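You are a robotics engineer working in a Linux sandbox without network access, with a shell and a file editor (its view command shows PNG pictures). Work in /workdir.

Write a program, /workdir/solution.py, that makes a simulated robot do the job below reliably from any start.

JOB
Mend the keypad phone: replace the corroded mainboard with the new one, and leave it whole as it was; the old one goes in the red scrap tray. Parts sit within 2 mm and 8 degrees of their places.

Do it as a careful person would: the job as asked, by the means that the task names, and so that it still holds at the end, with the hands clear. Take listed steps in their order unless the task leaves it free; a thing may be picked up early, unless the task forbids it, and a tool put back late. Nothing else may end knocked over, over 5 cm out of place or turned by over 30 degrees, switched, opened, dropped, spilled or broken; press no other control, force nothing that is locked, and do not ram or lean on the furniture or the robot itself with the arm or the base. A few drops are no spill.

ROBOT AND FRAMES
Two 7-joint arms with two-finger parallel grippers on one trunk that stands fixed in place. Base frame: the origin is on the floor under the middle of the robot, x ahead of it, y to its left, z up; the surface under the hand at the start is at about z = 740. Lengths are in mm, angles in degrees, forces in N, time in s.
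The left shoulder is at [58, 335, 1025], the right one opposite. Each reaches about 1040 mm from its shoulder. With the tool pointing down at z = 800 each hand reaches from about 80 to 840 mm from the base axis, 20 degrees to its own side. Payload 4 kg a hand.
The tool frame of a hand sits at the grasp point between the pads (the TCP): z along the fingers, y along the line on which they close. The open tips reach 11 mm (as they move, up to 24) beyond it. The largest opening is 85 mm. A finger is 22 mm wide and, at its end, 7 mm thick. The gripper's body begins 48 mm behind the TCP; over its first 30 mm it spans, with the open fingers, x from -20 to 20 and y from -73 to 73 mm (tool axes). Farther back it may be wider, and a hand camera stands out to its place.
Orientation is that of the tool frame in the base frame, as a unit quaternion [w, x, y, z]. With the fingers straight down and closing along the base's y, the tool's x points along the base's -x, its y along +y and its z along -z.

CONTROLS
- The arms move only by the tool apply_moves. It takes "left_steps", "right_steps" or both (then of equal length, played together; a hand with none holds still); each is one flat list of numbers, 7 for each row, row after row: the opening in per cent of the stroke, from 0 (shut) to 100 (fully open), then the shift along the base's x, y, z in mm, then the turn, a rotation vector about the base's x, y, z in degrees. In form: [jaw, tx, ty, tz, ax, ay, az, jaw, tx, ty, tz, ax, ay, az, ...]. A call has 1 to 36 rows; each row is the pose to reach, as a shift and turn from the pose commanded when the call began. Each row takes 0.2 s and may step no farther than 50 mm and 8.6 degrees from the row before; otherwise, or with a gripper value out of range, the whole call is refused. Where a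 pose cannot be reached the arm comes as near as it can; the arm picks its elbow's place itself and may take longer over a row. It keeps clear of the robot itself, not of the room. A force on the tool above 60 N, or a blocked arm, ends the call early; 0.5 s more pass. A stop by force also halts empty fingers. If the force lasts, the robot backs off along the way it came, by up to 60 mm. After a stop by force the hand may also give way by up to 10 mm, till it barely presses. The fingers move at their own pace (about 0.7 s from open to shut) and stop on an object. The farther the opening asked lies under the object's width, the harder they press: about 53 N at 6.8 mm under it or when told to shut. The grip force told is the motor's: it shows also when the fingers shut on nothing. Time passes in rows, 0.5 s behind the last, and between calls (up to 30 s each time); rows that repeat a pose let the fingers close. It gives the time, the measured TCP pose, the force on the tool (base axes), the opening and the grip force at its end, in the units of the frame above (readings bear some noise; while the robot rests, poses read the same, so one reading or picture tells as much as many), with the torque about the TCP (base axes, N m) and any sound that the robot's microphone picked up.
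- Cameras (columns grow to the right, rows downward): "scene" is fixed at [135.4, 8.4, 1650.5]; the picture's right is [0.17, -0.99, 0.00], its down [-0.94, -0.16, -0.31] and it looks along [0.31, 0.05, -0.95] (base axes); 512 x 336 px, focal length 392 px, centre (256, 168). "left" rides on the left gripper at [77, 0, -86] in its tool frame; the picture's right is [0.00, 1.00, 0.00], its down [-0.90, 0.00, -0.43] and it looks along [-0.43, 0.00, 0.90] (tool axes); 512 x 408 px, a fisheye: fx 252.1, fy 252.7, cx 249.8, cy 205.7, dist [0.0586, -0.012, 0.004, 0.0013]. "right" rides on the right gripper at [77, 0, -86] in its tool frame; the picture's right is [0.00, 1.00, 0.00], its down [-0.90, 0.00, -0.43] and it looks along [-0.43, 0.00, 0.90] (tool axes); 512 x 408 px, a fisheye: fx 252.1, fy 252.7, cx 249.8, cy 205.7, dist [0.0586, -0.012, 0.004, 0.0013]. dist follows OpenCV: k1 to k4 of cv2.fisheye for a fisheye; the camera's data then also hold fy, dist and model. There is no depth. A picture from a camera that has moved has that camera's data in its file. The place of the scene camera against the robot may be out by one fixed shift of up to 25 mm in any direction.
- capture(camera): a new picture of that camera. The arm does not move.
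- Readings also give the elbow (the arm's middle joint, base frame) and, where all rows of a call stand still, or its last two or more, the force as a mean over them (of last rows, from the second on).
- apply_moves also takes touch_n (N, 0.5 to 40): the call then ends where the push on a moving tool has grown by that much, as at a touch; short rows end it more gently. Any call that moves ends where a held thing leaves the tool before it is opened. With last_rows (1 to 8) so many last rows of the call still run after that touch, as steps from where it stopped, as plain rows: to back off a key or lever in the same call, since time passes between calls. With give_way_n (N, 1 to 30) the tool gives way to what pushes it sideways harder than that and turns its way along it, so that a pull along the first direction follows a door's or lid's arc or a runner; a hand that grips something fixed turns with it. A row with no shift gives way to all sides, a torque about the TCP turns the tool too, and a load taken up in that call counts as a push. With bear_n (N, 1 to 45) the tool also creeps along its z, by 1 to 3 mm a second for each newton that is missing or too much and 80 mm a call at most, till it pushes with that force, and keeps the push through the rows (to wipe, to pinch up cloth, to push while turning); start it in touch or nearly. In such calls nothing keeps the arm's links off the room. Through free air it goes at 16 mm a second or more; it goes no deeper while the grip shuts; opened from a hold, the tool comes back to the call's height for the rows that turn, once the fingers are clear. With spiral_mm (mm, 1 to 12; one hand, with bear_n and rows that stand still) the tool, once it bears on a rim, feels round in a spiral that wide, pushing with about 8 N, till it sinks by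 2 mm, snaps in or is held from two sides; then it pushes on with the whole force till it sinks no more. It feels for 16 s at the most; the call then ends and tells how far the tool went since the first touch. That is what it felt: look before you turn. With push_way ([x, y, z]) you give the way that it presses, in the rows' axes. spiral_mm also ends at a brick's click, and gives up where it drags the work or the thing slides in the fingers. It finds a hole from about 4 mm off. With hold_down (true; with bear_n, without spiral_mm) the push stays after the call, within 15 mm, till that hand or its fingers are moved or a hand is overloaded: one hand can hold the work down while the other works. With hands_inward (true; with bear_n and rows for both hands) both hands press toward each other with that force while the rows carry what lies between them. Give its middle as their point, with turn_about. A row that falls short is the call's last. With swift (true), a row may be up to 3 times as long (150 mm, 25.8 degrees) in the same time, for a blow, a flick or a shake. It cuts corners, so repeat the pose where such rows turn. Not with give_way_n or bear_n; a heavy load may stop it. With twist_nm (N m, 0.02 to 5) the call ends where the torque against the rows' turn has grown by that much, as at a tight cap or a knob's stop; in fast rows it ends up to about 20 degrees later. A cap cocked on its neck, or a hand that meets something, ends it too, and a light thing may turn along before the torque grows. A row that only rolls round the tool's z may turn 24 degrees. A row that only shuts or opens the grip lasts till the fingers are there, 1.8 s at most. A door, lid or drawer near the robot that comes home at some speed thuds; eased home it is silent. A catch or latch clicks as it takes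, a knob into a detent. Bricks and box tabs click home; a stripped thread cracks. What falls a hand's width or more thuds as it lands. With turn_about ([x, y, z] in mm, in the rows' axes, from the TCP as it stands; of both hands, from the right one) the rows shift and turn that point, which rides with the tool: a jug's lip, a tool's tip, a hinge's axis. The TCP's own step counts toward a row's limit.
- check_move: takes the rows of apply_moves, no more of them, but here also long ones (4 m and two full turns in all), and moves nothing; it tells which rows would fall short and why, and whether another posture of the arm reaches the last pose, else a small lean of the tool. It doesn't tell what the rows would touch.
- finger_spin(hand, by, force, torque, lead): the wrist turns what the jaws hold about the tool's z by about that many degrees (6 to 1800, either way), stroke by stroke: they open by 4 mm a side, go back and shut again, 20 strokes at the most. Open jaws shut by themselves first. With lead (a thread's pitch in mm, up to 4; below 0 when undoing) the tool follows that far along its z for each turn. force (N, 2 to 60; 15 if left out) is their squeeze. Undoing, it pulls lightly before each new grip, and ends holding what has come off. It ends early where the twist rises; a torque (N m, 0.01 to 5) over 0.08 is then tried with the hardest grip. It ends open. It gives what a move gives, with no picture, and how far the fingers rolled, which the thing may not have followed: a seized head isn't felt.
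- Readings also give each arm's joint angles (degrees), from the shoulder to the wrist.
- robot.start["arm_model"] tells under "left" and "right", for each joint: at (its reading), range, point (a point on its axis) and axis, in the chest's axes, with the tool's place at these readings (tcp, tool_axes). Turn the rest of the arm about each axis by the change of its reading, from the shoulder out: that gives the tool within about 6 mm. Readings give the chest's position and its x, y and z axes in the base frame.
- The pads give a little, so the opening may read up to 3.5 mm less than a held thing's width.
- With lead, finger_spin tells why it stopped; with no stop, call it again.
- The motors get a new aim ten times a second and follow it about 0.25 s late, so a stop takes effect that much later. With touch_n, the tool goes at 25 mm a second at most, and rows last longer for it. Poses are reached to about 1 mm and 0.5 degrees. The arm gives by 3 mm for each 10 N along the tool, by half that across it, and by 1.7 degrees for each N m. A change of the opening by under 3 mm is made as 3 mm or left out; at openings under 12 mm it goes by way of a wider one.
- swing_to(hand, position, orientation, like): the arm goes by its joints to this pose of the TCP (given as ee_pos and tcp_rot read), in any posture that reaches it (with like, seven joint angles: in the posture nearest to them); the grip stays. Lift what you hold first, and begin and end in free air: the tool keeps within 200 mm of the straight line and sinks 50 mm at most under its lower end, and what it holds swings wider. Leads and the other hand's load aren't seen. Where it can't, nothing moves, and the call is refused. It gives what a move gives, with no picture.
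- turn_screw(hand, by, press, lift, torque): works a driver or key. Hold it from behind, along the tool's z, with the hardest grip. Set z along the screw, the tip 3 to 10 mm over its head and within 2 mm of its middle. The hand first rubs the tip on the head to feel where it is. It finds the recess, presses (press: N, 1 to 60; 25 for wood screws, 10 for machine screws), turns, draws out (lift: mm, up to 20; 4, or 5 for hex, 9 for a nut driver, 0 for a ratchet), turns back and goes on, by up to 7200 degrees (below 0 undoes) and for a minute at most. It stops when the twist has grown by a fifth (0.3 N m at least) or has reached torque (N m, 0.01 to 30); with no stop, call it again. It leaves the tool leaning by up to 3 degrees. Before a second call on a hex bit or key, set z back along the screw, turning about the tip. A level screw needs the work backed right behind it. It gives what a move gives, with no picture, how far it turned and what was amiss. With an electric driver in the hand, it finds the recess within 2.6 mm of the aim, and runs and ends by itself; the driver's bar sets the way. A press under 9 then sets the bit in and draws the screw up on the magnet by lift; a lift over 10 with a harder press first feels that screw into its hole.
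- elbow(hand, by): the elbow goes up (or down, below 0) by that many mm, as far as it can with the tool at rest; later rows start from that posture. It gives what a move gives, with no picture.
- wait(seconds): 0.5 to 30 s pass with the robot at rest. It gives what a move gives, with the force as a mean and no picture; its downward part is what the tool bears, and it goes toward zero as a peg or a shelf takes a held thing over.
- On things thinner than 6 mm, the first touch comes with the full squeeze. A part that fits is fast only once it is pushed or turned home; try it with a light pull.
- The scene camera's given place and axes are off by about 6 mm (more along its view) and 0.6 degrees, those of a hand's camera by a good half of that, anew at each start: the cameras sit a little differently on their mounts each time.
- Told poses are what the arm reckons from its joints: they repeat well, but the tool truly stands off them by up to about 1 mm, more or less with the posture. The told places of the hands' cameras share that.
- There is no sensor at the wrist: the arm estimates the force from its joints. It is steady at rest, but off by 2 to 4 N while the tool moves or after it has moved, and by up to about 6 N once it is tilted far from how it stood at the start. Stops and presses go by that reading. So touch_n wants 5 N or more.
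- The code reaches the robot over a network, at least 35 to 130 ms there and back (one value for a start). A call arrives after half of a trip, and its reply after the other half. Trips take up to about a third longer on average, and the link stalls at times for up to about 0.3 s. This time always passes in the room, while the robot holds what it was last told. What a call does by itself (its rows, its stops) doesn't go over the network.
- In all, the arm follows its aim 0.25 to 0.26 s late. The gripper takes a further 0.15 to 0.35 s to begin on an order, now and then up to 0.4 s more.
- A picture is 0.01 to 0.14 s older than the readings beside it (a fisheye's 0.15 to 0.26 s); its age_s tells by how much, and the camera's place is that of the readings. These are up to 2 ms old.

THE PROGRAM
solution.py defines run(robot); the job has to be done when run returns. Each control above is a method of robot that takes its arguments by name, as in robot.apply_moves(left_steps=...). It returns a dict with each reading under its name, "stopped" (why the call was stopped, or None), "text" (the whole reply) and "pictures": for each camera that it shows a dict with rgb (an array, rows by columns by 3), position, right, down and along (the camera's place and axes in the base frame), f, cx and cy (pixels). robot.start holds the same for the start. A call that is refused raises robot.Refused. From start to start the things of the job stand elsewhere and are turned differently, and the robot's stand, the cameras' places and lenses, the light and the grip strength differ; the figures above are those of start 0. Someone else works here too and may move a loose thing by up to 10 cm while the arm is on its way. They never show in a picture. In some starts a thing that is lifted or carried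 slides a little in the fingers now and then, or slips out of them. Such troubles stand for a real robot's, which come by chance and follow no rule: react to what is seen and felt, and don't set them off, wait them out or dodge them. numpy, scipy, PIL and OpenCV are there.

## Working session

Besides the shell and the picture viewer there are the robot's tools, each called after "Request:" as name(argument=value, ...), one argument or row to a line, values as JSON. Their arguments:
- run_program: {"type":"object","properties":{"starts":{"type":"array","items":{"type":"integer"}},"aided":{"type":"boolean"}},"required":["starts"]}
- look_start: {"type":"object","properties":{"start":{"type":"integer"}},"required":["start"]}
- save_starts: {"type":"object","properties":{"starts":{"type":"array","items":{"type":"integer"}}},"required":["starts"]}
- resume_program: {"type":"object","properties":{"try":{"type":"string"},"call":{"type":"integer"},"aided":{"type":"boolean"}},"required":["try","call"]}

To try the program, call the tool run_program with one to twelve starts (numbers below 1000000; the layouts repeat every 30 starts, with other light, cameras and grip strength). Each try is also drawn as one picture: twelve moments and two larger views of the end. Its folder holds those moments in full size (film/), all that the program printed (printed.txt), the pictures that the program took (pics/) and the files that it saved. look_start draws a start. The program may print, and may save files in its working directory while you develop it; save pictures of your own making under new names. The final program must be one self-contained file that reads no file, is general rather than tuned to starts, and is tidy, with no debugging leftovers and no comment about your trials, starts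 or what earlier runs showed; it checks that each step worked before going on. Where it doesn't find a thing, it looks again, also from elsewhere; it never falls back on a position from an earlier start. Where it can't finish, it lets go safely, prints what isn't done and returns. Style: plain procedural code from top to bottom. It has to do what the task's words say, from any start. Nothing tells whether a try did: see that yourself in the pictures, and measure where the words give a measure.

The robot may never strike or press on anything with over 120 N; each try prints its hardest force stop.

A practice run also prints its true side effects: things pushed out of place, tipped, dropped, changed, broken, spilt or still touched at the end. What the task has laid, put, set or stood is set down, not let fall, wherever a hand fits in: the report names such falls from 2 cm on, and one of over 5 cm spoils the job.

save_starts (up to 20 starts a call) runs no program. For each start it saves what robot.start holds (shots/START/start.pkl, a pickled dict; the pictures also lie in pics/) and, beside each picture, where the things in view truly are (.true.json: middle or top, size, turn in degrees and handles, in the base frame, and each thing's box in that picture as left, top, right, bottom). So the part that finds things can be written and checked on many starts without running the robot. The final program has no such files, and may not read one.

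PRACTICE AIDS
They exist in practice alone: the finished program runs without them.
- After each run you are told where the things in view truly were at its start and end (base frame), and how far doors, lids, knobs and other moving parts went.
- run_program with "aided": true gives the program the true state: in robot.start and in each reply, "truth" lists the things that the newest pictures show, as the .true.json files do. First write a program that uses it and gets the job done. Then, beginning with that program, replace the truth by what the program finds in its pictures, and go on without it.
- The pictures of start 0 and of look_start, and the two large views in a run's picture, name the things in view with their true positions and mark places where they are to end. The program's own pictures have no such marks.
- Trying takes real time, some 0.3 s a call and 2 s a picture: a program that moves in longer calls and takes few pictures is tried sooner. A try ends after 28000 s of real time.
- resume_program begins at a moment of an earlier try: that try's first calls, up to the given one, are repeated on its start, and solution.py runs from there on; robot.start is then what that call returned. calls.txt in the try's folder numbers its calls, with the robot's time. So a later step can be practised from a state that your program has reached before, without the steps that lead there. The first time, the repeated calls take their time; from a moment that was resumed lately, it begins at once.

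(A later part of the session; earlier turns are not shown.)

```bash
cd /workdir && cat dev/main.py
```

```text
"""Replace the corroded mainboard of the keypad phone that lies in the vice.

The left hand handles every part and measures it with its own camera; the right hand holds the vice down while
snapped parts are pulled off. Poses are 4 x 4 matrices (mm). A part's origin is the middle of its foot and the
vice's is the middle of its plate; their x runs from the keypad end to the camera end of the phone.
"""
import cv2
import numpy as np
from numpy.linalg import inv, norm
from scipy.optimize import least_squares
from scipy.spatial.transform import Rotation


class GiveUp(Exception):
    """The job cannot be carried on."""


# ---------------------------------------------------------------------------------------------------- geometry

def pose(x=0, y=0, z=0, yaw=0, pitch=0, roll=0):
    T = np.eye(4)
    T[:3, :3] = Rotation.from_euler("ZYX", [yaw, pitch, roll], degrees=True).as_matrix()
    T[:3, 3] = x, y, z
    return T


def numbers(T):
    """x, y, z, yaw, pitch and roll of a pose."""
    return np.r_[T[:3, 3], Rotation.from_matrix(T[:3, :3]).as_euler("ZYX", degrees=True)]


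def apply(T, points):
    return np.asarray(points) @ T[:3, :3].T + T[:3, 3]


def edge(a, b, z, near_z):
    """Points along an edge that has the thing on its left: x, y, z, outward normal, and the height at which
    the edge shows when its side faces the camera (NaN where it is of no use then)."""
    a, b = np.array(a, float), np.array(b, float)
    count = max(5, int(norm(b - a) / 2))
    out = np.array([b[1] - a[1], a[0] - b[0], 0]) / norm(b - a)
    return np.c_[np.linspace(a, b, count), np.tile([z, *out, near_z], (count, 1))]


def outline(length, width, z, corner, near_z=None):
    x, y, near_z = length / 2, width / 2, z if near_z is None else near_z
    return [edge((x, corner - y), (x, y - corner), z, near_z), edge((x - corner, y), (corner - x, y), z, near_z),
            edge((-x, y - corner), (-x, corner - y), z, near_z), edge((corner - x, -y), (x - corner, -y), z, near_z)]


# ------------------------------------------------------------------------------------------------------ things

# Colour weights under which a thing is brighter than what lies around it.
BLUE, YELLOW, GREEN, RED = (-.5, -.5, 1), (.5, .5, -1), (0, 1, -1), (1, -.5, -.5)
PALE, DARK = (.33, .33, .33), (-.33, -.33, -.33)

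MAT, PAD, TRAY_FLOOR = -12, -4, -8      # heights over the vice's plate
CARRY = 29                              # height of a carried part's foot over the plate


def thing(size, hue, corner, ahead=40, near_z=None, **more):
    """ahead is how far beyond the thing the camera stands for a view that has contrast but no glare."""
    return {"size": size, "hue": hue, "ahead": ahead, "edges": outline(*size, corner, near_z), **more}


# seat: x and z in the vice; tips: height of the fingertips over the part's foot; spot: its place on the mat;
# hold_at: x at which the vice is held down to pull off a snapped part; press_at: x at which that is pressed home.
THINGS = {
    "battery cover": thing((73.8, 54, 8), BLUE, 8, seat=(-25.1, 15), tips=1.8, spot=(100, 105), hold_at=40,
                           press_at=0),
    "camera cover": thing((49.8, 54, 8), BLUE, 8, seat=(37.1, 15), tips=1.8, spot=(110, 195), hold_at=-30,
                          press_at=0),
    "battery": thing((56, 36, 6), YELLOW, 2, ahead=50, seat=(-26, 15), tips=1.2, spot=(42, 195)),
    "ringer": thing((13, 18, 5.5), DARK, 1.5, ahead=65, near_z=0, seat=(27, 15), tips=.7, spot=(-12, 195)),
    "mid frame": thing((124, 54, 10), PALE, 8, seat=(0, 5), tips=3, spot=(55, 275), hold_at=40, press_at=-12),
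    "shield lid": thing((24, 28, 3.6), PALE, 1.5, ahead=22, seat=(-24, 9), tips=.4, spot=(35, 105), on_board=True),
    "small camera": thing((10, 10, 3.7), PALE, 1, ahead=16, seat=(47, 9), tips=.4, spot=(-5, 105), on_board=True),
    "old board": thing((112, 46, 1.6), GREEN, 3, seat=(0, 7.4), tips=-2.3),
    "new board": thing((112, 46, 1.6), GREEN, 3, seat=(0, 7.4), tips=-2.7),
    "tray": thing((156, 96, 14), RED, 10),
    "phone": thing((124, 54, 23.4), BLUE, 8, near_z=np.nan),
    "vice": thing((139.7, 69.5, 3), YELLOW, 0, ahead=35),
}
# The small camera's black barrel, and the outer edges of the vice's four yellow jaws.
THINGS["small camera"]["edges"] += [rows * [1, 1, 1, -1, -1, 1, 1] for rows in outline(7, 7, 8, 2.3, 3.7)]
THINGS["vice"]["edges"] = [edge(a, b, 3, np.nan) * [sx, sy, 1, sx, sy, 1, 1] for sx in (1, -1) for sy in (1, -1)
                           for a, b in (((69.85, 9.5), (69.85, 32.5)), ((67.5, 34.75), (44.5, 34.75)))]

TAKE_APART = ["battery cover", "camera cover", "battery", "ringer", "mid frame", "shield lid", "small camera"]
BUILD_UP = ["new board", "small camera", "shield lid", "mid frame", "ringer", "battery", "camera cover",
            "battery cover"]

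state = {}      # the robot, its last readings, each hand's aim and opening, the camera's mount, what is held
where = {}      # the pose in which each thing was last seen or left


# -------------------------------------------------------------------------------------------------------- arms

FINGERS_DOWN = pose(roll=180)           # the hand camera is then on the far side, looking back
CAMERA_OUT, CAMERA_UP = 77, 86
STROKE = 85


def tip_reach(opening):
    """How far the fingertips stand beyond the TCP; they move on an arc."""
    return np.sqrt(57.15 ** 2 - (opening / 2 - 5) ** 2) - 32.8


def tool(hand="left"):
    T = pose(*state["readings"][hand + "_ee_pos"])
    T[:3, :3] = Rotation.from_quat(np.roll(state["readings"][hand + "_tcp_rot"], -1)).as_matrix()
    return T


def opening():
    return state["readings"]["left_opening"]


def tip_height():
    return tool()[2, 3] - tip_reach(opening())


def heard(sound):
    return any(line.startswith("heard") and sound in line for line in state["readings"]["text"].splitlines())


def play(hand, steps, **options):
    """Run rows of shift and turn with the hand's present opening. Tells whether the call was stopped."""
    rows = np.c_[np.full(len(steps), min(100, state[hand + " jaw"] / STROKE * 100)), steps]
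    state["readings"] = state["robot"].apply_moves(**{hand + "_steps": rows.ravel().tolist()}, **options)
    return bool(state["readings"]["stopped"])


def move(goal, hand="left", jaw=None, step=40, rest=1, **options):
    """Go straight to a pose. Tells whether the hand got there without being stopped."""
    aim = state[hand + " aim"]
    if jaw is not None:
        state[hand + " jaw"] = jaw
    way = np.r_[goal[:3, 3] - aim[:3, 3], Rotation.from_matrix(goal[:3, :3] @ aim[:3, :3].T).as_rotvec(degrees=True)]
    count = int(max(norm(way[:3]) / step, norm(way[3:]) / 8)) + 1
    share = np.r_[np.arange(1, count + 1) / count, np.ones(rest)]
    for first in range(0, len(share), 36):
        stopped = play(hand, np.outer(share[first:first + 36] - first / count * (first < count) - (first >= count), way),
                       **options)
        if stopped:
            break
    # The joints stick a little, so only half of a small miss is taken for a lasting offset.
    now = tool(hand)
    arrived = not stopped and norm(now[:3, 3] - goal[:3, 3]) < 3
    state[hand + " aim"] = pose(*(now[:3, 3] - goal[:3, 3]) / 2) @ goal if arrived else now
    return arrived


def settle(goal):
    """Go to a pose close by and correct what is left over."""
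    for _ in range(4):
        move(goal, step=10)
        miss = np.abs(tool()[:3, 3] - goal[:3, 3])
        if miss[:2].max() < .55 and miss[2] < .25:
            break


def nudge(up):
    """Shift the left hand's aim up or down; in contact the arm's springiness turns that into a force."""
    count = int(abs(up) / 2) + 1
    stopped = play("left", np.outer(np.r_[1:count + 1, count] / count, [0, 0, up, 0, 0, 0]))
    state["left aim"] = tool() if stopped else pose(z=up) @ state["left aim"]


def feel_down(depth):
    """Lower the left hand slowly. Tells whether it touched something."""
    move(pose(z=-depth) @ state["left aim"], step=1, touch_n=6)
    return bool(state["readings"]["stopped"])


def set_fingers(width):
    state["left jaw"] = width
    play("left", np.zeros((4, 6)))


def travel(goal, jaw=None):
    """Go up, across and down to a pose, clear of everything on the bench, and come to rest there."""
    aim, held = state["left aim"], state["held"]
    lowest = CARRY + (state["grip"][2, 3] if held else 8 + tip_reach(min(opening(), jaw or STROKE)))
    lowest += where["vice"][2, 3]
    step = 25 if held else 45
    if aim[2, 3] < lowest - 2:
        move(pose(z=lowest - aim[2, 3]) @ aim, step=10, rest=0)
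    if goal[2, 3] < lowest - 2:
        move(pose(z=lowest - goal[2, 3]) @ goal, jaw=jaw, step=step)
        step = 10
    return move(goal, jaw=jaw, step=step, rest=2)


def swing_right(goal, like):
    turn = np.roll(Rotation.from_matrix(goal[:3, :3]).as_quat(), 1)
    state["readings"] = state["robot"].swing_to(hand="right", position=goal[:3, 3].tolist(),
                                                orientation=turn.tolist(), like=like)
    state["right aim"] = tool("right")


def holding_pose(x):
    """The right hand leaning away from the left, a corner of its shut fingertips on the vice's plate."""
    return where["vice"] @ pose(x, -46, yaw=105 if x > 0 else 90, pitch=-55, roll=180) @ pose(11, 0, -tip_reach(0))


def hold_vice(x):
    goal = holding_pose(x)
    move(pose(0, -35, 25) @ goal, "right", jaw=0)
    move(pose(z=3) @ goal, "right", step=15)
    play("right", np.zeros((8, 6)), bear_n=15, push_way=[0, .1, -1], hold_down=True)
    state["right aim"] = tool("right")


def let_vice_go():
    move(pose(0, -10, 20) @ tool("right"), "right", step=10)
    move(pose(0, -110, 110) @ holding_pose(10), "right")


# ------------------------------------------------------------------------------------------------------ vision

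def make_view(picture):
    told = np.eye(4)
    told[:3] = np.c_[picture["right"], picture["down"], picture["along"], picture["position"]]
    rgb = cv2.GaussianBlur(picture["rgb"].astype(np.float32), (0, 0), .5)
    return dict(picture, told=told, rgb=rgb, blocks=[])


def box(T, size, margin):
    half = np.array(size[:2]) / 2 + margin
    return T, np.r_[-half, 0], np.r_[half, size[2] + margin]


def take_view():
    """A picture of the left camera, with boxes round the fingers and the palm, which hide part of it."""
    view = make_view(state["robot"].capture(camera="left")["pictures"]["left"])
    gap, end = opening() / 2, tip_reach(opening()) + 1
    view["blocks"] = [(tool(), (-13, gap, -60), (13, gap + 12, end)), (tool(), (-13, -gap - 12, -60), (13, -gap, end)),
                      (tool(), (-20, gap, -60), (20, 75, -10)), (tool(), (-20, -75, -60), (20, -gap, -10)),
                      (tool(), (-40, -75, -100), (40, 75, -42))]
    return view


def camera(view):
    return view["told"] @ state["mount"]


def project(view, points):
    x, y, z = np.moveaxis(apply(inv(camera(view)), points), -1, 0)
    if view.get("model") == "fisheye":
        radius = np.hypot(x, y) + 1e-9
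        angle = np.arctan2(radius, z)
        scale = angle * np.polyval([*view["dist"][::-1], 1], angle ** 2) / radius
    else:
        scale = 1 / z
    return np.stack([view["cx"] + view["f"] * scale * x, view["cy"] + view.get("fy", view["f"]) * scale * y], -1)


def shade(view, points, hue):
    u, v = np.moveaxis(project(view, points).astype(np.float32), -1, 0)
    return cv2.remap(view["rgb"], u, v, cv2.INTER_CUBIC, borderMode=cv2.BORDER_REPLICATE) @ np.float32(hue)


def in_sight(view, points, blocks=()):
    u, v = np.moveaxis(project(view, points), -1, 0)
    rows, columns = view["rgb"].shape[:2]
    clear = (u > 3) & (u < columns - 4) & (v > 3) & (v < rows - 4) & (np.hypot(u - view["cx"], v - view["cy"]) < 258)
    for T, low, high in [*view["blocks"], *blocks]:
        start = apply(inv(T), points)
        way = apply(inv(T), camera(view)[:3, 3]) - start + 1e-9
        a, b = (low - start) / way, (high - start) / way
        clear &= np.maximum(np.minimum(a, b).max(-1), 0) >= np.minimum(np.maximum(a, b).min(-1), 1)
    return clear


def pixel_size(view, T):
    return norm(camera(view)[:3, 3] - T[:3, 3]) / view["f"]


def search(view, name, around, radius, turn):
    """Slide a thing's outline over the picture, on the level of a pose and within a radius and a turn of it.
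    Gives the best few (score, pose), the score running from 0 to 1."""
    model = THINGS[name]
    length, width, top = model["size"]
    cell = max(pixel_size(view, around), length / 80)
    inner = int(radius / cell)
    half = inner + int(np.hypot(length, width) / 2 / cell) + 4
    axis = np.arange(-half, half + 1) * cell
    points = apply(around, np.stack(np.broadcast_arrays(axis[None, :], axis[:, None], top), -1))
    layers = np.dstack([shade(view, points, model["hue"]), in_sight(view, points)]).astype(np.float32)
    stride = min(8, 200 / length)
    best, yaws = np.zeros((2, 2 * inner + 1, 2 * inner + 1), np.float32)
    for yaw in np.arange(-int(turn / stride), int(turn / stride) + 1) * stride:
        turned = cv2.warpAffine(layers, cv2.getRotationMatrix2D((half, half), yaw, 1), layers.shape[:2])
        slope = [cv2.Sobel(turned[..., 0], cv2.CV_32F, 1 - k, k) / 4 for k in (0, 1)]
        power = slope[0] ** 2 + slope[1] ** 2 + 25
        sides = []
        for rows in model["edges"]:
            fall = np.maximum(0, -float(rows[0, 3]) * slope[0] - float(rows[0, 4]) * slope[1])
            match = np.where(turned[..., 1] > .99, fall ** 2 / power, .5)
            corners = np.rint(rows[:, :2] / cell).astype(int) + half - inner
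            sides.append(np.mean([match[y:y + len(best), x:x + len(best)] for x, y in corners], 0))
        score = cv2.warpAffine(np.mean(sides, 0) - np.std(sides, 0) / 2,
                               cv2.getRotationMatrix2D((inner, inner), -yaw, 1), best.shape)
        yaws[score > best] = yaw
        best = np.maximum(best, score)
    found = []
    for _ in range(3):
        _, score, _, (x, y) = cv2.minMaxLoc(best)
        found.append((score, around @ pose((x - inner) * cell, (y - inner) * cell, yaw=yaws[y, x])))
        cv2.circle(best, (x, y), int(width / cell), 0, -1)
    return found


def find_edges(view, name, T, reach):
    """Look for the thing's edges within reach (mm) of where the pose puts them. Gives for each edge in sight its
    points, the pixels where they show, the direction across the edge there, and whether they do show."""
    model = THINGS[name]
    blocks = [box(T, THINGS["phone"]["size"], .5)] if name == "vice" else []
    offsets = np.arange(-reach, reach + .01, .05)
    marks = []
    for rows in model["edges"]:
        points, out = rows[:, :3].copy(), T[:3, :3] @ rows[0, 3:6]
        ray = camera(view)[:3, 3] - apply(T, points[0])
        if ray @ out > .05 * ray[2]:
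            points[:, 2] = rows[0, 6]
        if np.isnan(points[0, 2]):
            continue
        points = points[in_sight(view, apply(T, points) + [[out], [-out / 2]], blocks).all(0)]
        if len(points) < 4:
            continue
        lines = apply(T, points)[:, None] + offsets[:, None] * out
        span = .6 * pixel_size(view, T) * out
        fall = shade(view, lines - span, model["hue"]) - shade(view, lines + span, model["hue"])
        fall = cv2.blur(fall, (5, 3), borderType=cv2.BORDER_REPLICATE)
        peak = np.argmax(fall * (1 - .3 * (offsets / reach) ** 2), 1)
        at = lines[np.arange(len(peak)), peak]
        pixels = project(view, at)
        across = (project(view, at + np.cross(T[:3, 2], out)) - pixels)[:, ::-1] * [1, -1]
        shows = (fall.max(1) > 3) & (peak > 0) & (peak < len(offsets) - 1)
        marks.append((view, points, pixels, across / norm(across, axis=1)[:, None], shows))
    return marks


def misfits(marks, T):
    return [((project(view, apply(T, points)) - pixels) * across).sum(1) * shows
            for view, points, pixels, across, shows in marks]


def fit(views, name, guess, slack=(5, 5, 0, 5, 0, 0), reaches=(2.5, 1.3, .9), mount_slack=(0, 0, 0, 0, 0, 0)):
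    """Fit a thing's pose (and, if it has slack, the camera's mount) to its edges in the pictures.
    Gives the pose and how well all its edges agree with it, from 0 to 1."""
    slack, mount = np.array([*slack, *mount_slack], float), state["mount"]

    def adopt(values):
        change = slack.copy()
        change[slack > 0] *= values
        state["mount"] = mount @ pose(*change[6:])
        return guess @ pose(*change[:6])

    values, T = np.zeros(np.count_nonzero(slack)), guess
    for reach in reaches:
        marks = [mark for view in views for mark in find_edges(view, name, T, reach)]
        if len(marks) < 3:
            return T, 0
        values = least_squares(lambda v: np.concatenate(misfits(marks, adopt(v)) + [v]), values, loss="cauchy",
                               f_scale=reach / 2, max_nfev=15).x
        T = adopt(values)
    shares = [np.mean((np.abs(misfit) < .8) & mark[4]) for misfit, mark in zip(misfits(marks, T), marks)]
    return T, np.mean(shares) - np.std(shares)
```

```bash
cd /workdir && cat dev/off.py && cat dev/base.py && ls dev runs
```

```text
import sys,pickle,glob; sys.path.insert(0,'dev')
import main; from main import *
from view import save,tile
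np.set_printoptions(precision=2,suppress=True,linewidth=200)
state['mount']=np.eye(4)
class Fake:
    def capture(s,camera): return {'pictures':{'left':s.pic}}
state['robot']=Fake()
def ld(f):
    d=pickle.load(open(f,'rb')); state['robot'].pic=d['pic']; state['readings']=d['r']; v=take_view(); v['d']=d; v['tool']=tool(); return v
def truth(v,n): return [t for t in v['d']['truth'] if n in t['name']][0]
def rect(v,T,cx,cy,z,w,h,s,name=None):
    a=cx+h/2-(np.arange(int(h*s))+.5)/s; b=cy+w/2-(np.arange(int(w*s))+.5)/s
    P=apply(T,np.stack(np.broadcast_arrays(a[:,None],b[None,:],z),-1))
    im=np.clip(np.dstack([shade(v,P,e) for e in np.eye(3)]),0,255).astype(np.uint8)
    if name:
        for r in np.vstack(THINGS[name]['edges']): cv2.circle(im,(int((cy+w/2-r[1])*s-.5),int((cx+h/2-r[0])*s-.5)),1,(255,0,0),-1)
    return im
def calib(vs):
    state['mount']=np.eye(4)
    c=truth(vs[0],'vice')['centre']; V=pose(c[0],c[1],758)
    sc,T=search(vs[0],'phone',V@pose(20,-15),45,10)[0]
    T,q=fit(vs,'phone',T,(10,10,0,3,0,0),(14,7,3,1.5,.9),(5,5,8,1,1,1)); m1=numbers(state['mount']); T1=T
    T,q2=fit(vs,'vice',T,(3,3,0,1,0,0),(2,1,.9),(2,2,2,.5,.5,.5))
    return T,V,sc,q,q2,m1,T1
import numpy as np, cv2, pickle
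from scipy.spatial.transform import Rotation as Rot
S = {}
def q2R(q): return Rot.from_quat([q[1],q[2],q[3],q[0]])
def R2q(R):
    q=R.as_quat(); return [q[3],q[0],q[1],q[2]]
DOWN = q2R([0,0,1,0])
def init(robot):
    S['robot']=robot; S['r']=robot.start
    for h in ('left','right'):
        S[h]=dict(p=np.array(robot.start[h+'_ee_pos'],float),R=q2R(robot.start[h+'_tcp_rot']),jaw=robot.start[h+'_opening']/0.85)
def note(r):
    S['r']={**S['r'],**r}; return r
def pose(h):
    r=S['r']; return np.array(r[h+'_ee_pos'],float), q2R(r[h+'_tcp_rot'])
def brief(h,tag=''):
    r=S['r']
    print(tag, 't',r['time_s'], 'p',r[h+'_ee_pos'],'q',r[h+'_tcp_rot'],'F',r[h+'_wrist_force'],'T',r[h+'_wrist_torque'],'op',r[h+'_opening'],'g',r[h+'_grip_force'],'stop',(r['stopped'] or '')[:18], flush=True)
def move(h,p=None,R=None,jaw=None,step=40,hold=0,**kw):
    c=S[h]
    p=c['p'] if p is None else np.array(p,float); R=c['R'] if R is None else R
    jaw=c['jaw'] if jaw is None else jaw
    d=p-c['p']; rv=(R*c['R'].inv()).as_rotvec(degrees=True)
    n=int(max(1,np.ceil(np.linalg.norm(d)/step),np.ceil(np.linalg.norm(rv)/8)))
    if n+hold>36:
        f=30/n
        move(h,c['p']+d*f,Rot.from_rotvec(rv*f,degrees=True)*c['R'],jaw,step,**kw)
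        return move(h,p,R,jaw,step,hold,**kw)
    rows=[]
    for i in list(range(1,n+1))+[n]*hold: rows+= [float(min(100,max(0,jaw)))]+list(map(float,d*i/n))+list(map(float,rv*i/n))
    r=note(S['robot'].apply_moves(**{h+'_steps':rows},**kw))
    c['jaw']=jaw
    if r['stopped'] : c['p'],c['R']=pose(h)
    else: c['p'],c['R']=p,R
    return r
CAM=np.array([77,0,-86.])
def cam_pose(target, direction, dist, right=(0,1,0), off=0):
    # tool pose that puts the hand camera at dist from target, looking along direction
    a=np.array(direction,float); a/=np.linalg.norm(a)
    r=np.array(right,float); r-=a*(r@a); r/=np.linalg.norm(r)
    d=np.cross(a,r)
    M=np.stack([r,d,a],1)
    Ct=np.array([[0,1,0],[-0.9025,0,-0.4308],[-0.4308,0,0.9025]]).T
    R=Rot.from_matrix(M)*Rot.from_euler('x',-off,degrees=True)*Rot.from_matrix(Ct).inv()
    pc=np.array(target)-a*dist
    return pc-R.apply(CAM),R
def snap(cam,name=None):
    r=note(S['robot'].capture(camera=cam))
    p=r['pictures'][cam]
    if name:
        pickle.dump(dict(pic=p,truth=r.get('truth'),r={k:v for k,v in S['r'].items() if k not in('pictures','truth')}),open(name+'.pkl','wb'))
    return p
def tip(w): return 10.6+np.sqrt(57.15**2-(37.5-(85-w)/2)**2)-43.1
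def settle(h,p,R=None,n=2,tol=0.15):
    p=np.array(p,float); R=S[h].get('Rw',DOWN) if R is None else R
    move(h,p,R,hold=1)
    for i in range(n):
        q,Q=pose(h); e=p-q; er=R*Q.inv()
        if np.linalg.norm(e)<tol and np.degrees(er.magnitude())<0.2: break
        move(h,S[h]['p']+e,er*S[h]['R'],hold=1)
def show(names=None):
    if S.get('quiet'): return
    for t in S['r'].get('truth',[]):
        if t['name'] in ('red scrap tray','scrap tray','phone vice','grey work board','keypad phone leaflet'): continue
        if names is None or any(n in t['name'] for n in names): print('    ',t['name'],t['centre'],t['size'],t['yaw'],t['tilt'],t['foot_top_z'],{k:v for k,v in t.items() if k not in('name','centre','size','yaw','tilt','foot_top_z','box')})
def extra():
    t=S['r']['text'].split('\n')
    x=[l[:260] for l in t if not l.startswith(('left','right','chest','time_s','hardest','stops so'))]
    if x: print('   TEXT',x)
def tip(w): return 10.3+np.sqrt(57.15**2-(37.5-(85-w)/2)**2)-43.1
def thing(name):
    for t in S['r'].get('truth',[]):
        if name in t['name']: return t
def survey(h,tag,V=(430,115)):
    move(h,[V[0]+35,V[1],850],DOWN,jaw=100,hold=2); snap(h,tag+'_a'); show()
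    p,R=cam_pose([V[0],V[1],770],(0,0.6,-1),150,off=12)
    move(h,p,R,hold=2); snap(h,tag+'_b')
    p,R=cam_pose([V[0],V[1],770],(0,0,-1),150,off=8)
    move(h,p,R,hold=2); snap(h,tag+'_c')
    move(h,[V[0]+35,V[1],850],DOWN)
def take(h,x,y,w,ztip,tag,clear=8,squeeze=6,up=8):
    move(h,[x,y,830],DOWN,jaw=(w+clear)/.85,hold=1)
    z=ztip+tip(w)
    move(h,[x,y,z+8],hold=1)
    settle(h,[x,y,z]); brief(h,tag+' at'); 
    move(h,jaw=max(0,w-squeeze)/.85,hold=5); brief(h,'grip'); extra(); snap(h,tag+'_grip')
    for i in range(up):
        move(h,S[h]['p']+[0,0,1.5],hold=1); print('up',pose(h)[0][2],S['r'][h+'_wrist_force'][2],end=' | '); extra()
    move(h,[x,y,840],hold=1); snap(h,tag+'_held'); show()
    return z
def put(h,x,y,z,w,tag):
    move(h,[x,y,840]); move(h,[x,y,z+4],hold=1)
    move(h,[x,y,z-4],step=1,touch_n=5); brief(h,tag+' put, expected %.1f'%z)
    move(h,jaw=(w+8)/.85,hold=3); 
    move(h,[x,y,840],hold=1); snap(h,tag+'_put'); show()
def holder_pose(x,y,z,tilt=55):
    t=np.radians(tilt)
    zt=np.array([0,np.sin(t),-np.cos(t)]); xt=np.array([0,np.cos(t),np.sin(t)])
    R=Rot.from_matrix(np.stack([xt,np.cross(zt,xt),zt],1))
    return np.array([x,y,z])-R.apply([-11,0,24.2]),R
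WORK=Rot.from_quat([1,0,0,0])
def holder(p,tilt=55,yaw=-15):
    t=np.radians(tilt)
    zt=np.array([0,np.sin(t),-np.cos(t)]); xt=np.array([0,np.cos(t),np.sin(t)])
    R=Rot.from_euler('z',-yaw,degrees=True)*Rot.from_matrix(np.stack([xt,np.cross(zt,xt),zt],1))
    return np.array(p,float)-R.apply([-11,0,24.2]),R
def swing(h,p,R,like):
    r=note(S['robot'].swing_to(hand=h,position=list(map(float,p)),orientation=list(map(float,R2q(R))),like=like))
    S[h]['p'],S[h]['R']=pose(h); extra()
def turn_left():
    sg=1 if S['r']['left_joint angles'][6]>0 else -1
    for a in (90,180): move('left',R=Rot.from_euler('z',sg*a,degrees=True)*DOWN)
    S['left']['Rw']=WORK
def hold_on(V,dx):
    p,R=holder(V+[dx,-46,758])
    move('right',p+[0,-35,25],R,jaw=0); move('right',p+[0,0,4],R,step=15,hold=1)
    r=note(S['robot'].apply_moves(right_steps=[0,0,0,0,0,0,0]*8,bear_n=18,push_way=[0,0,-1],hold_down=True)); brief('right','hold'); extra()
    S['right']['p']=pose('right')[0]-[0,0,5]
def hold_off(V):
    p,R=holder(V+[10,-46,758]); S['right']['p'],S['right']['R']=pose('right')
    move('right',S['right']['p']+[0,-10,20],step=10); move('right',p+[0,-110,110],R)
def survey(h,tag,V):
    move(h,V+[-20,0,830],WORK,jaw=100,hold=2); snap(h,tag+'_a')
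    p,R=cam_pose(V+[0,0,770],(0,-0.6,-1),140,right=(0,-1,0),off=10)
    move(h,p,R,hold=2); snap(h,tag+'_b')
    move(h,V+[-30,0,850],WORK)
def take(h,V,x,w,ztip,tag,dx=None,clear=8,squeeze=6,up=14,y=0):
    move(h,V+[x,y,830],WORK,jaw=(w+clear)/.85,hold=1)
    z=ztip+tip(w)
    move(h,V+[x,y,z+8],hold=1)
    settle(h,V+[x,y,z])
    move(h,jaw=max(0,w-squeeze)/.85,hold=5); brief(h,tag+' grip'); extra(); snap(h,tag+'_grip')
    if dx is not None: hold_on(V,dx)
    for i in range(up):
        move(h,S[h]['p']+[0,0,1.0],hold=1); print('%.1f %.0f'%(pose(h)[0][2]-z,S['r'][h+'_wrist_force'][2]),end=' | '); extra()
        if pose(h)[0][2]>z+3 and S['r'][h+'_wrist_force'][2]>-4: break
    move(h,V+[x,y,840],hold=1); snap(h,tag+'_held')
    if dx is not None: hold_off(V)
    return z
def put(h,V,x,y,z,w,tag):
    move(h,V+[x,y,840],WORK); move(h,V+[x,y,z+4],hold=1)
    move(h,V+[x,y,z-4],step=1,touch_n=5); print(tag,'put expected %.1f'%z,pose(h)[0])
    move(h,jaw=(w+8)/.85,hold=3); 
    move(h,V+[x,y,840],hold=1); snap(h,tag+'_put')
def heard():
    return [l for l in S['r']['text'].split('\n') if l.startswith('heard')]
def hold_on(V,dx,n=15):
    p,R=holder(V+[dx,-46,758],yaw=-15 if dx>0 else 5)
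    move('right',p+[0,-35,25],R,jaw=0); move('right',p+[0,0,3],R,step=15,hold=1)
    f0=S['r']['right_wrist_force']
    r=note(S['robot'].apply_moves(right_steps=[0,0,0,0,0,0,0]*8,bear_n=n,push_way=[0,0.15,-1],hold_down=True)); print('hold',f0,r['right_wrist_force'],(pose('right')[0]-p).round(1),'left',r['left_wrist_force']); extra()
def pull(h,steps,held):
    z=pose(h)[0][2]; f0=S['r'][h+'_wrist_force'][2]; fm=0; c=S[h]['p'].copy()
    for i in range(steps):
        move(h,S[h]['p']+[0,0,1.0 if i<3 else 0.5],hold=2); f=f0-S['r'][h+'_mean force'][2]; dz=pose(h)[0][2]-z
        if heard() or (dz>2 and f<4): print('free at cmd %.1f last force %.1f'%(S[h]['p'][2]-c[2],fm),heard()); return True
        fm=f
        if dz>1 and f>6 and not held: print('vice lifts at %.1f'%f); move(h,c,step=2,hold=1); return False
    print('stuck',fm,dz)
def take(h,V,x,w,ztip,tag,dx=None,clear=8,squeeze=6,y=0):
    move(h,V+[x,y,830],WORK,jaw=(w+clear)/.85,hold=1)
    z=ztip+tip(w)
    move(h,V+[x,y,z+8],hold=1)
    settle(h,V+[x,y,z])
    move(h,jaw=max(0,w-squeeze)/.85,hold=5); print(tag,end=' '); snap(h,tag+'_grip')
    held=not pull(h,16,False)
    if held: hold_on(V,dx); pull(h,30,True)
    move(h,V+[x,y,840],hold=1); snap(h,tag+'_held')
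    if held: hold_off(V)
    return z
def put(h,V,x,y,z,w,tag):
    move(h,V+[x,y,840],WORK); move(h,V+[x,y,z+4],hold=1)
    move(h,V+[x,y,z-4],step=1,touch_n=5)
    move(h,jaw=(w+8)/.85,hold=3); 
    move(h,V+[x,y,840],hold=1); snap(h,tag+'_put')
def present(V,w,tag):
    h='left'
    P=V+[10,-30,960]
    move(h,V+[10,60,960+tip(w)],Rot.from_euler('z',90,degrees=True)*WORK)
    move(h,P+[0,0,tip(w)],hold=3); snap('right',tag+'_side')
    move(h,P+[0,0,tip(w)+35],hold=3); snap('right',tag+'_under')
    move(h,V+[10,90,980]); move(h,V+[10,90,900],WORK)
def exact(h,p,R=None,tol=0.25,n=8):
    p=np.array(p,float); R=S[h].get('Rw',DOWN) if R is None else R
    rng=np.random.default_rng(1)
    for i in range(n):
        q,Q=pose(h); e=p-q
        if i and np.abs(e).max()<tol: break
        c=S[h]['p']+0.6*e if 0<i and np.abs(e).max()<2 else p
        move(h,c,Rot.from_rotvec(rng.normal(0,0.08,3),degrees=True)*R,hold=1)
    return i
def probe(h,p0,offs,up=5,R=None,tn=6):
    R0=S[h].get('Rw') 
    for o in offs:
        R=Rot.from_euler('z',o[2],degrees=True)*R0 if len(o)>2 else R0
        n=exact(h,p0+[o[0],o[1],up],R); a=pose(h)[0]-p0; f0=np.array(S['r'][h+'_wrist_force'])
        move(h,S[h]['p']-[0,0,up+4],step=0.8,touch_n=tn); b=pose(h)[0]-p0
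        print(o,'n',n,'from',a[:2].round(1),'at',b.round(1),'F',(np.array(S['r'][h+'_wrist_force'])-f0).round(1),'T',S['r'][h+'_wrist_torque'][:2],heard(),flush=True)
        move(h,S[h]['p']+[0,0,up+1],step=3,hold=1)
def grab(h,V,x,w,ztip,tag,clear=8,squeeze=4,y=0):
    move(h,V+[x,y,820],WORK,jaw=(w+clear)/.85,hold=1)
    z=ztip+tip(w)
    move(h,V+[x,y,z+8],hold=1)
    exact(h,V+[x,y,z]); 
    move(h,jaw=max(0,w-squeeze)/.85,hold=5); p0=pose(h)[0]; print(tag,'op',S['r'][h+'_opening'],'g',S['r'][h+'_grip_force'],S['r'][h+'_wrist_force'],p0-V); snap(h,tag+'_grip')
    return p0
def wiggle(h,r=1.4,turns=2,n=8):
    rows=[]; N=turns*n
    rad=list(np.linspace(0.6,1,n)*r)+[r]*(N-n)+list(np.linspace(1,0,n)*r)+[0]
    for i,a in enumerate(rad):
        t=2*np.pi*i/n; rows+=[float(S[h]['jaw']),a*np.cos(t),a*np.sin(t),0,0,0,0]
    r=note(S['robot'].apply_moves(**{h+'_steps':list(map(float,rows))}))
    return r
def wprobe(h,p0,offs,up=5,sink=0.7,r=1.4):
    R0=S[h].get('Rw') 
    for o in offs:
        R=Rot.from_euler('z',o[2],degrees=True)*R0 if len(o)>2 else R0
        move(h,p0+[o[0],o[1],up],R,hold=1); f0=np.array(S['r'][h+'_wrist_force'])
        move(h,p0+[o[0],o[1],-sink],step=1.5,hold=1); b=pose(h)[0]-p0; hd=heard()
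        wiggle(h,r); c=pose(h)[0]-p0
        print(o,'at',b.round(1),'->',c.round(1),'F',(np.array(S['r'][h+'_wrist_force'])-f0).round(0),hd,heard(),flush=True)
        move(h,S[h]['p']+[0,0,up+1],step=3,hold=1)
def tgrab(h,name,w,ztip,tag,clear=8,squeeze=4):
    t=thing(name); x,y=t['centre'][:2]; R=Rot.from_euler('z',t['yaw']+90,degrees=True)*WORK
    move(h,[x-45,y,850],WORK,jaw=100,hold=2); snap(h,tag+'_look'); t=thing(name); x,y=t['centre'][:2]
    z=ztip+tip(w)
    move(h,[x,y,z+22],R,jaw=(w+clear)/.85,hold=2); snap(h,tag+'_hover')
    e=pose(h)[0]-S[h]['p']
    move(h,np.array([x,y,z])-e*.7,step=8,hold=1)
    move(h,jaw=max(0,w-squeeze)/.85,hold=5); p0=pose(h)[0]; print(tag,'op',S['r'][h+'_opening'],'g',S['r'][h+'_grip_force'],S['r'][h+'_wrist_force'],(p0-[x,y,z]).round(1),t['centre'],t['yaw'])
    move(h,S[h]['p']+[0,0,10],step=5); move(h,[x,y,S[h]['p'][2]+30],WORK,hold=2); snap(h,tag+'_held')
    return p0-[x,y,t['foot_top_z'][0]]
def release(h,w,tag,V,clear=5):
    move(h,jaw=(w+clear)/.85,hold=3); move(h,S[h]['p']+[0,0,25],step=8)
    move(h,[S[h]['p'][0]-45,S[h]['p'][1],850],WORK,jaw=100,hold=2); snap(h,tag+'_done')
def hold_on(V,dx,n=15):
    p,R=holder(V+[dx,-46,758],yaw=-15 if dx>0 else 0)
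    move('right',p+[0,-35,25],R,jaw=0); move('right',p+[0,0,3],R,step=15,hold=1)
    r=note(S['robot'].apply_moves(right_steps=[0,0,0,0,0,0,0]*8,bear_n=n,push_way=[0,0.15,-1],hold_down=True)); print('hold',r['right_wrist_force'],(pose('right')[0]-p).round(1),'left',r['left_wrist_force'],r['right_elbow'])
def above(h,c,tag,d=135,zmin=815):
    move(h,[c[0]-77,c[1],max(zmin,c[2]+d-86)],WORK,jaw=100,hold=2); snap(h,tag); S[h]['p']=pose(h)[0]
def push(h,p0,n=14):
    f0=S['r'][h+'_wrist_force'][2]; out=''
    for i in range(n):
        move(h,S[h]['p']-[0,0,1.2],hold=1); out+='%.1f/%.0f%s '%(pose(h)[0][2]-p0[2],S['r'][h+'_wrist_force'][2]-f0,heard() or '')
        if heard(): break
    print('push',out); move(h,p0,hold=1); print('after',(pose(h)[0]-p0).round(1),S['r'][h+'_wrist_force'])
def yank(h,p0):
    f0=S['r'][h+'_wrist_force'][2]; out=''
    for i in range(14):
        move(h,S[h]['p']+[0,0,1.2],hold=1); out+='%.1f/%.0f%s '%(pose(h)[0][2]-p0[2],f0-S['r'][h+'_wrist_force'][2],heard() or '')
        if heard() or pose(h)[0][2]-p0[2]>3: break
    print('pull',out); move(h,p0+[0,0,10],hold=1)
dev:
base.py
e1.py
e10.py
e11.py
e12.py
e13.py
e14.py
e15.py
e16.py
e17.py
e2.py
e3.py
e4.py
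e5.py
e6.py
e7.py
e8.py
e9.py
kin.py
main.py
off.py
t1.py
t2.py
t3.py
view.py
vis.py

runs:
003_start0
004_start0
005_start0
006_start0
007_start0
008_start0
009_start1
009_start7
010_start0
011_start0
012_start0
012_start1
012_start7
013_start1
013_start7
014_start7
015_start7
016_start7
017_start7
018_start0
018_start12
018_start25
019_start7
020_start7
021_start4
022_start16
022_start2
022_start22
022_start27
022_start3
022_start41
022_start5
022_start9
```

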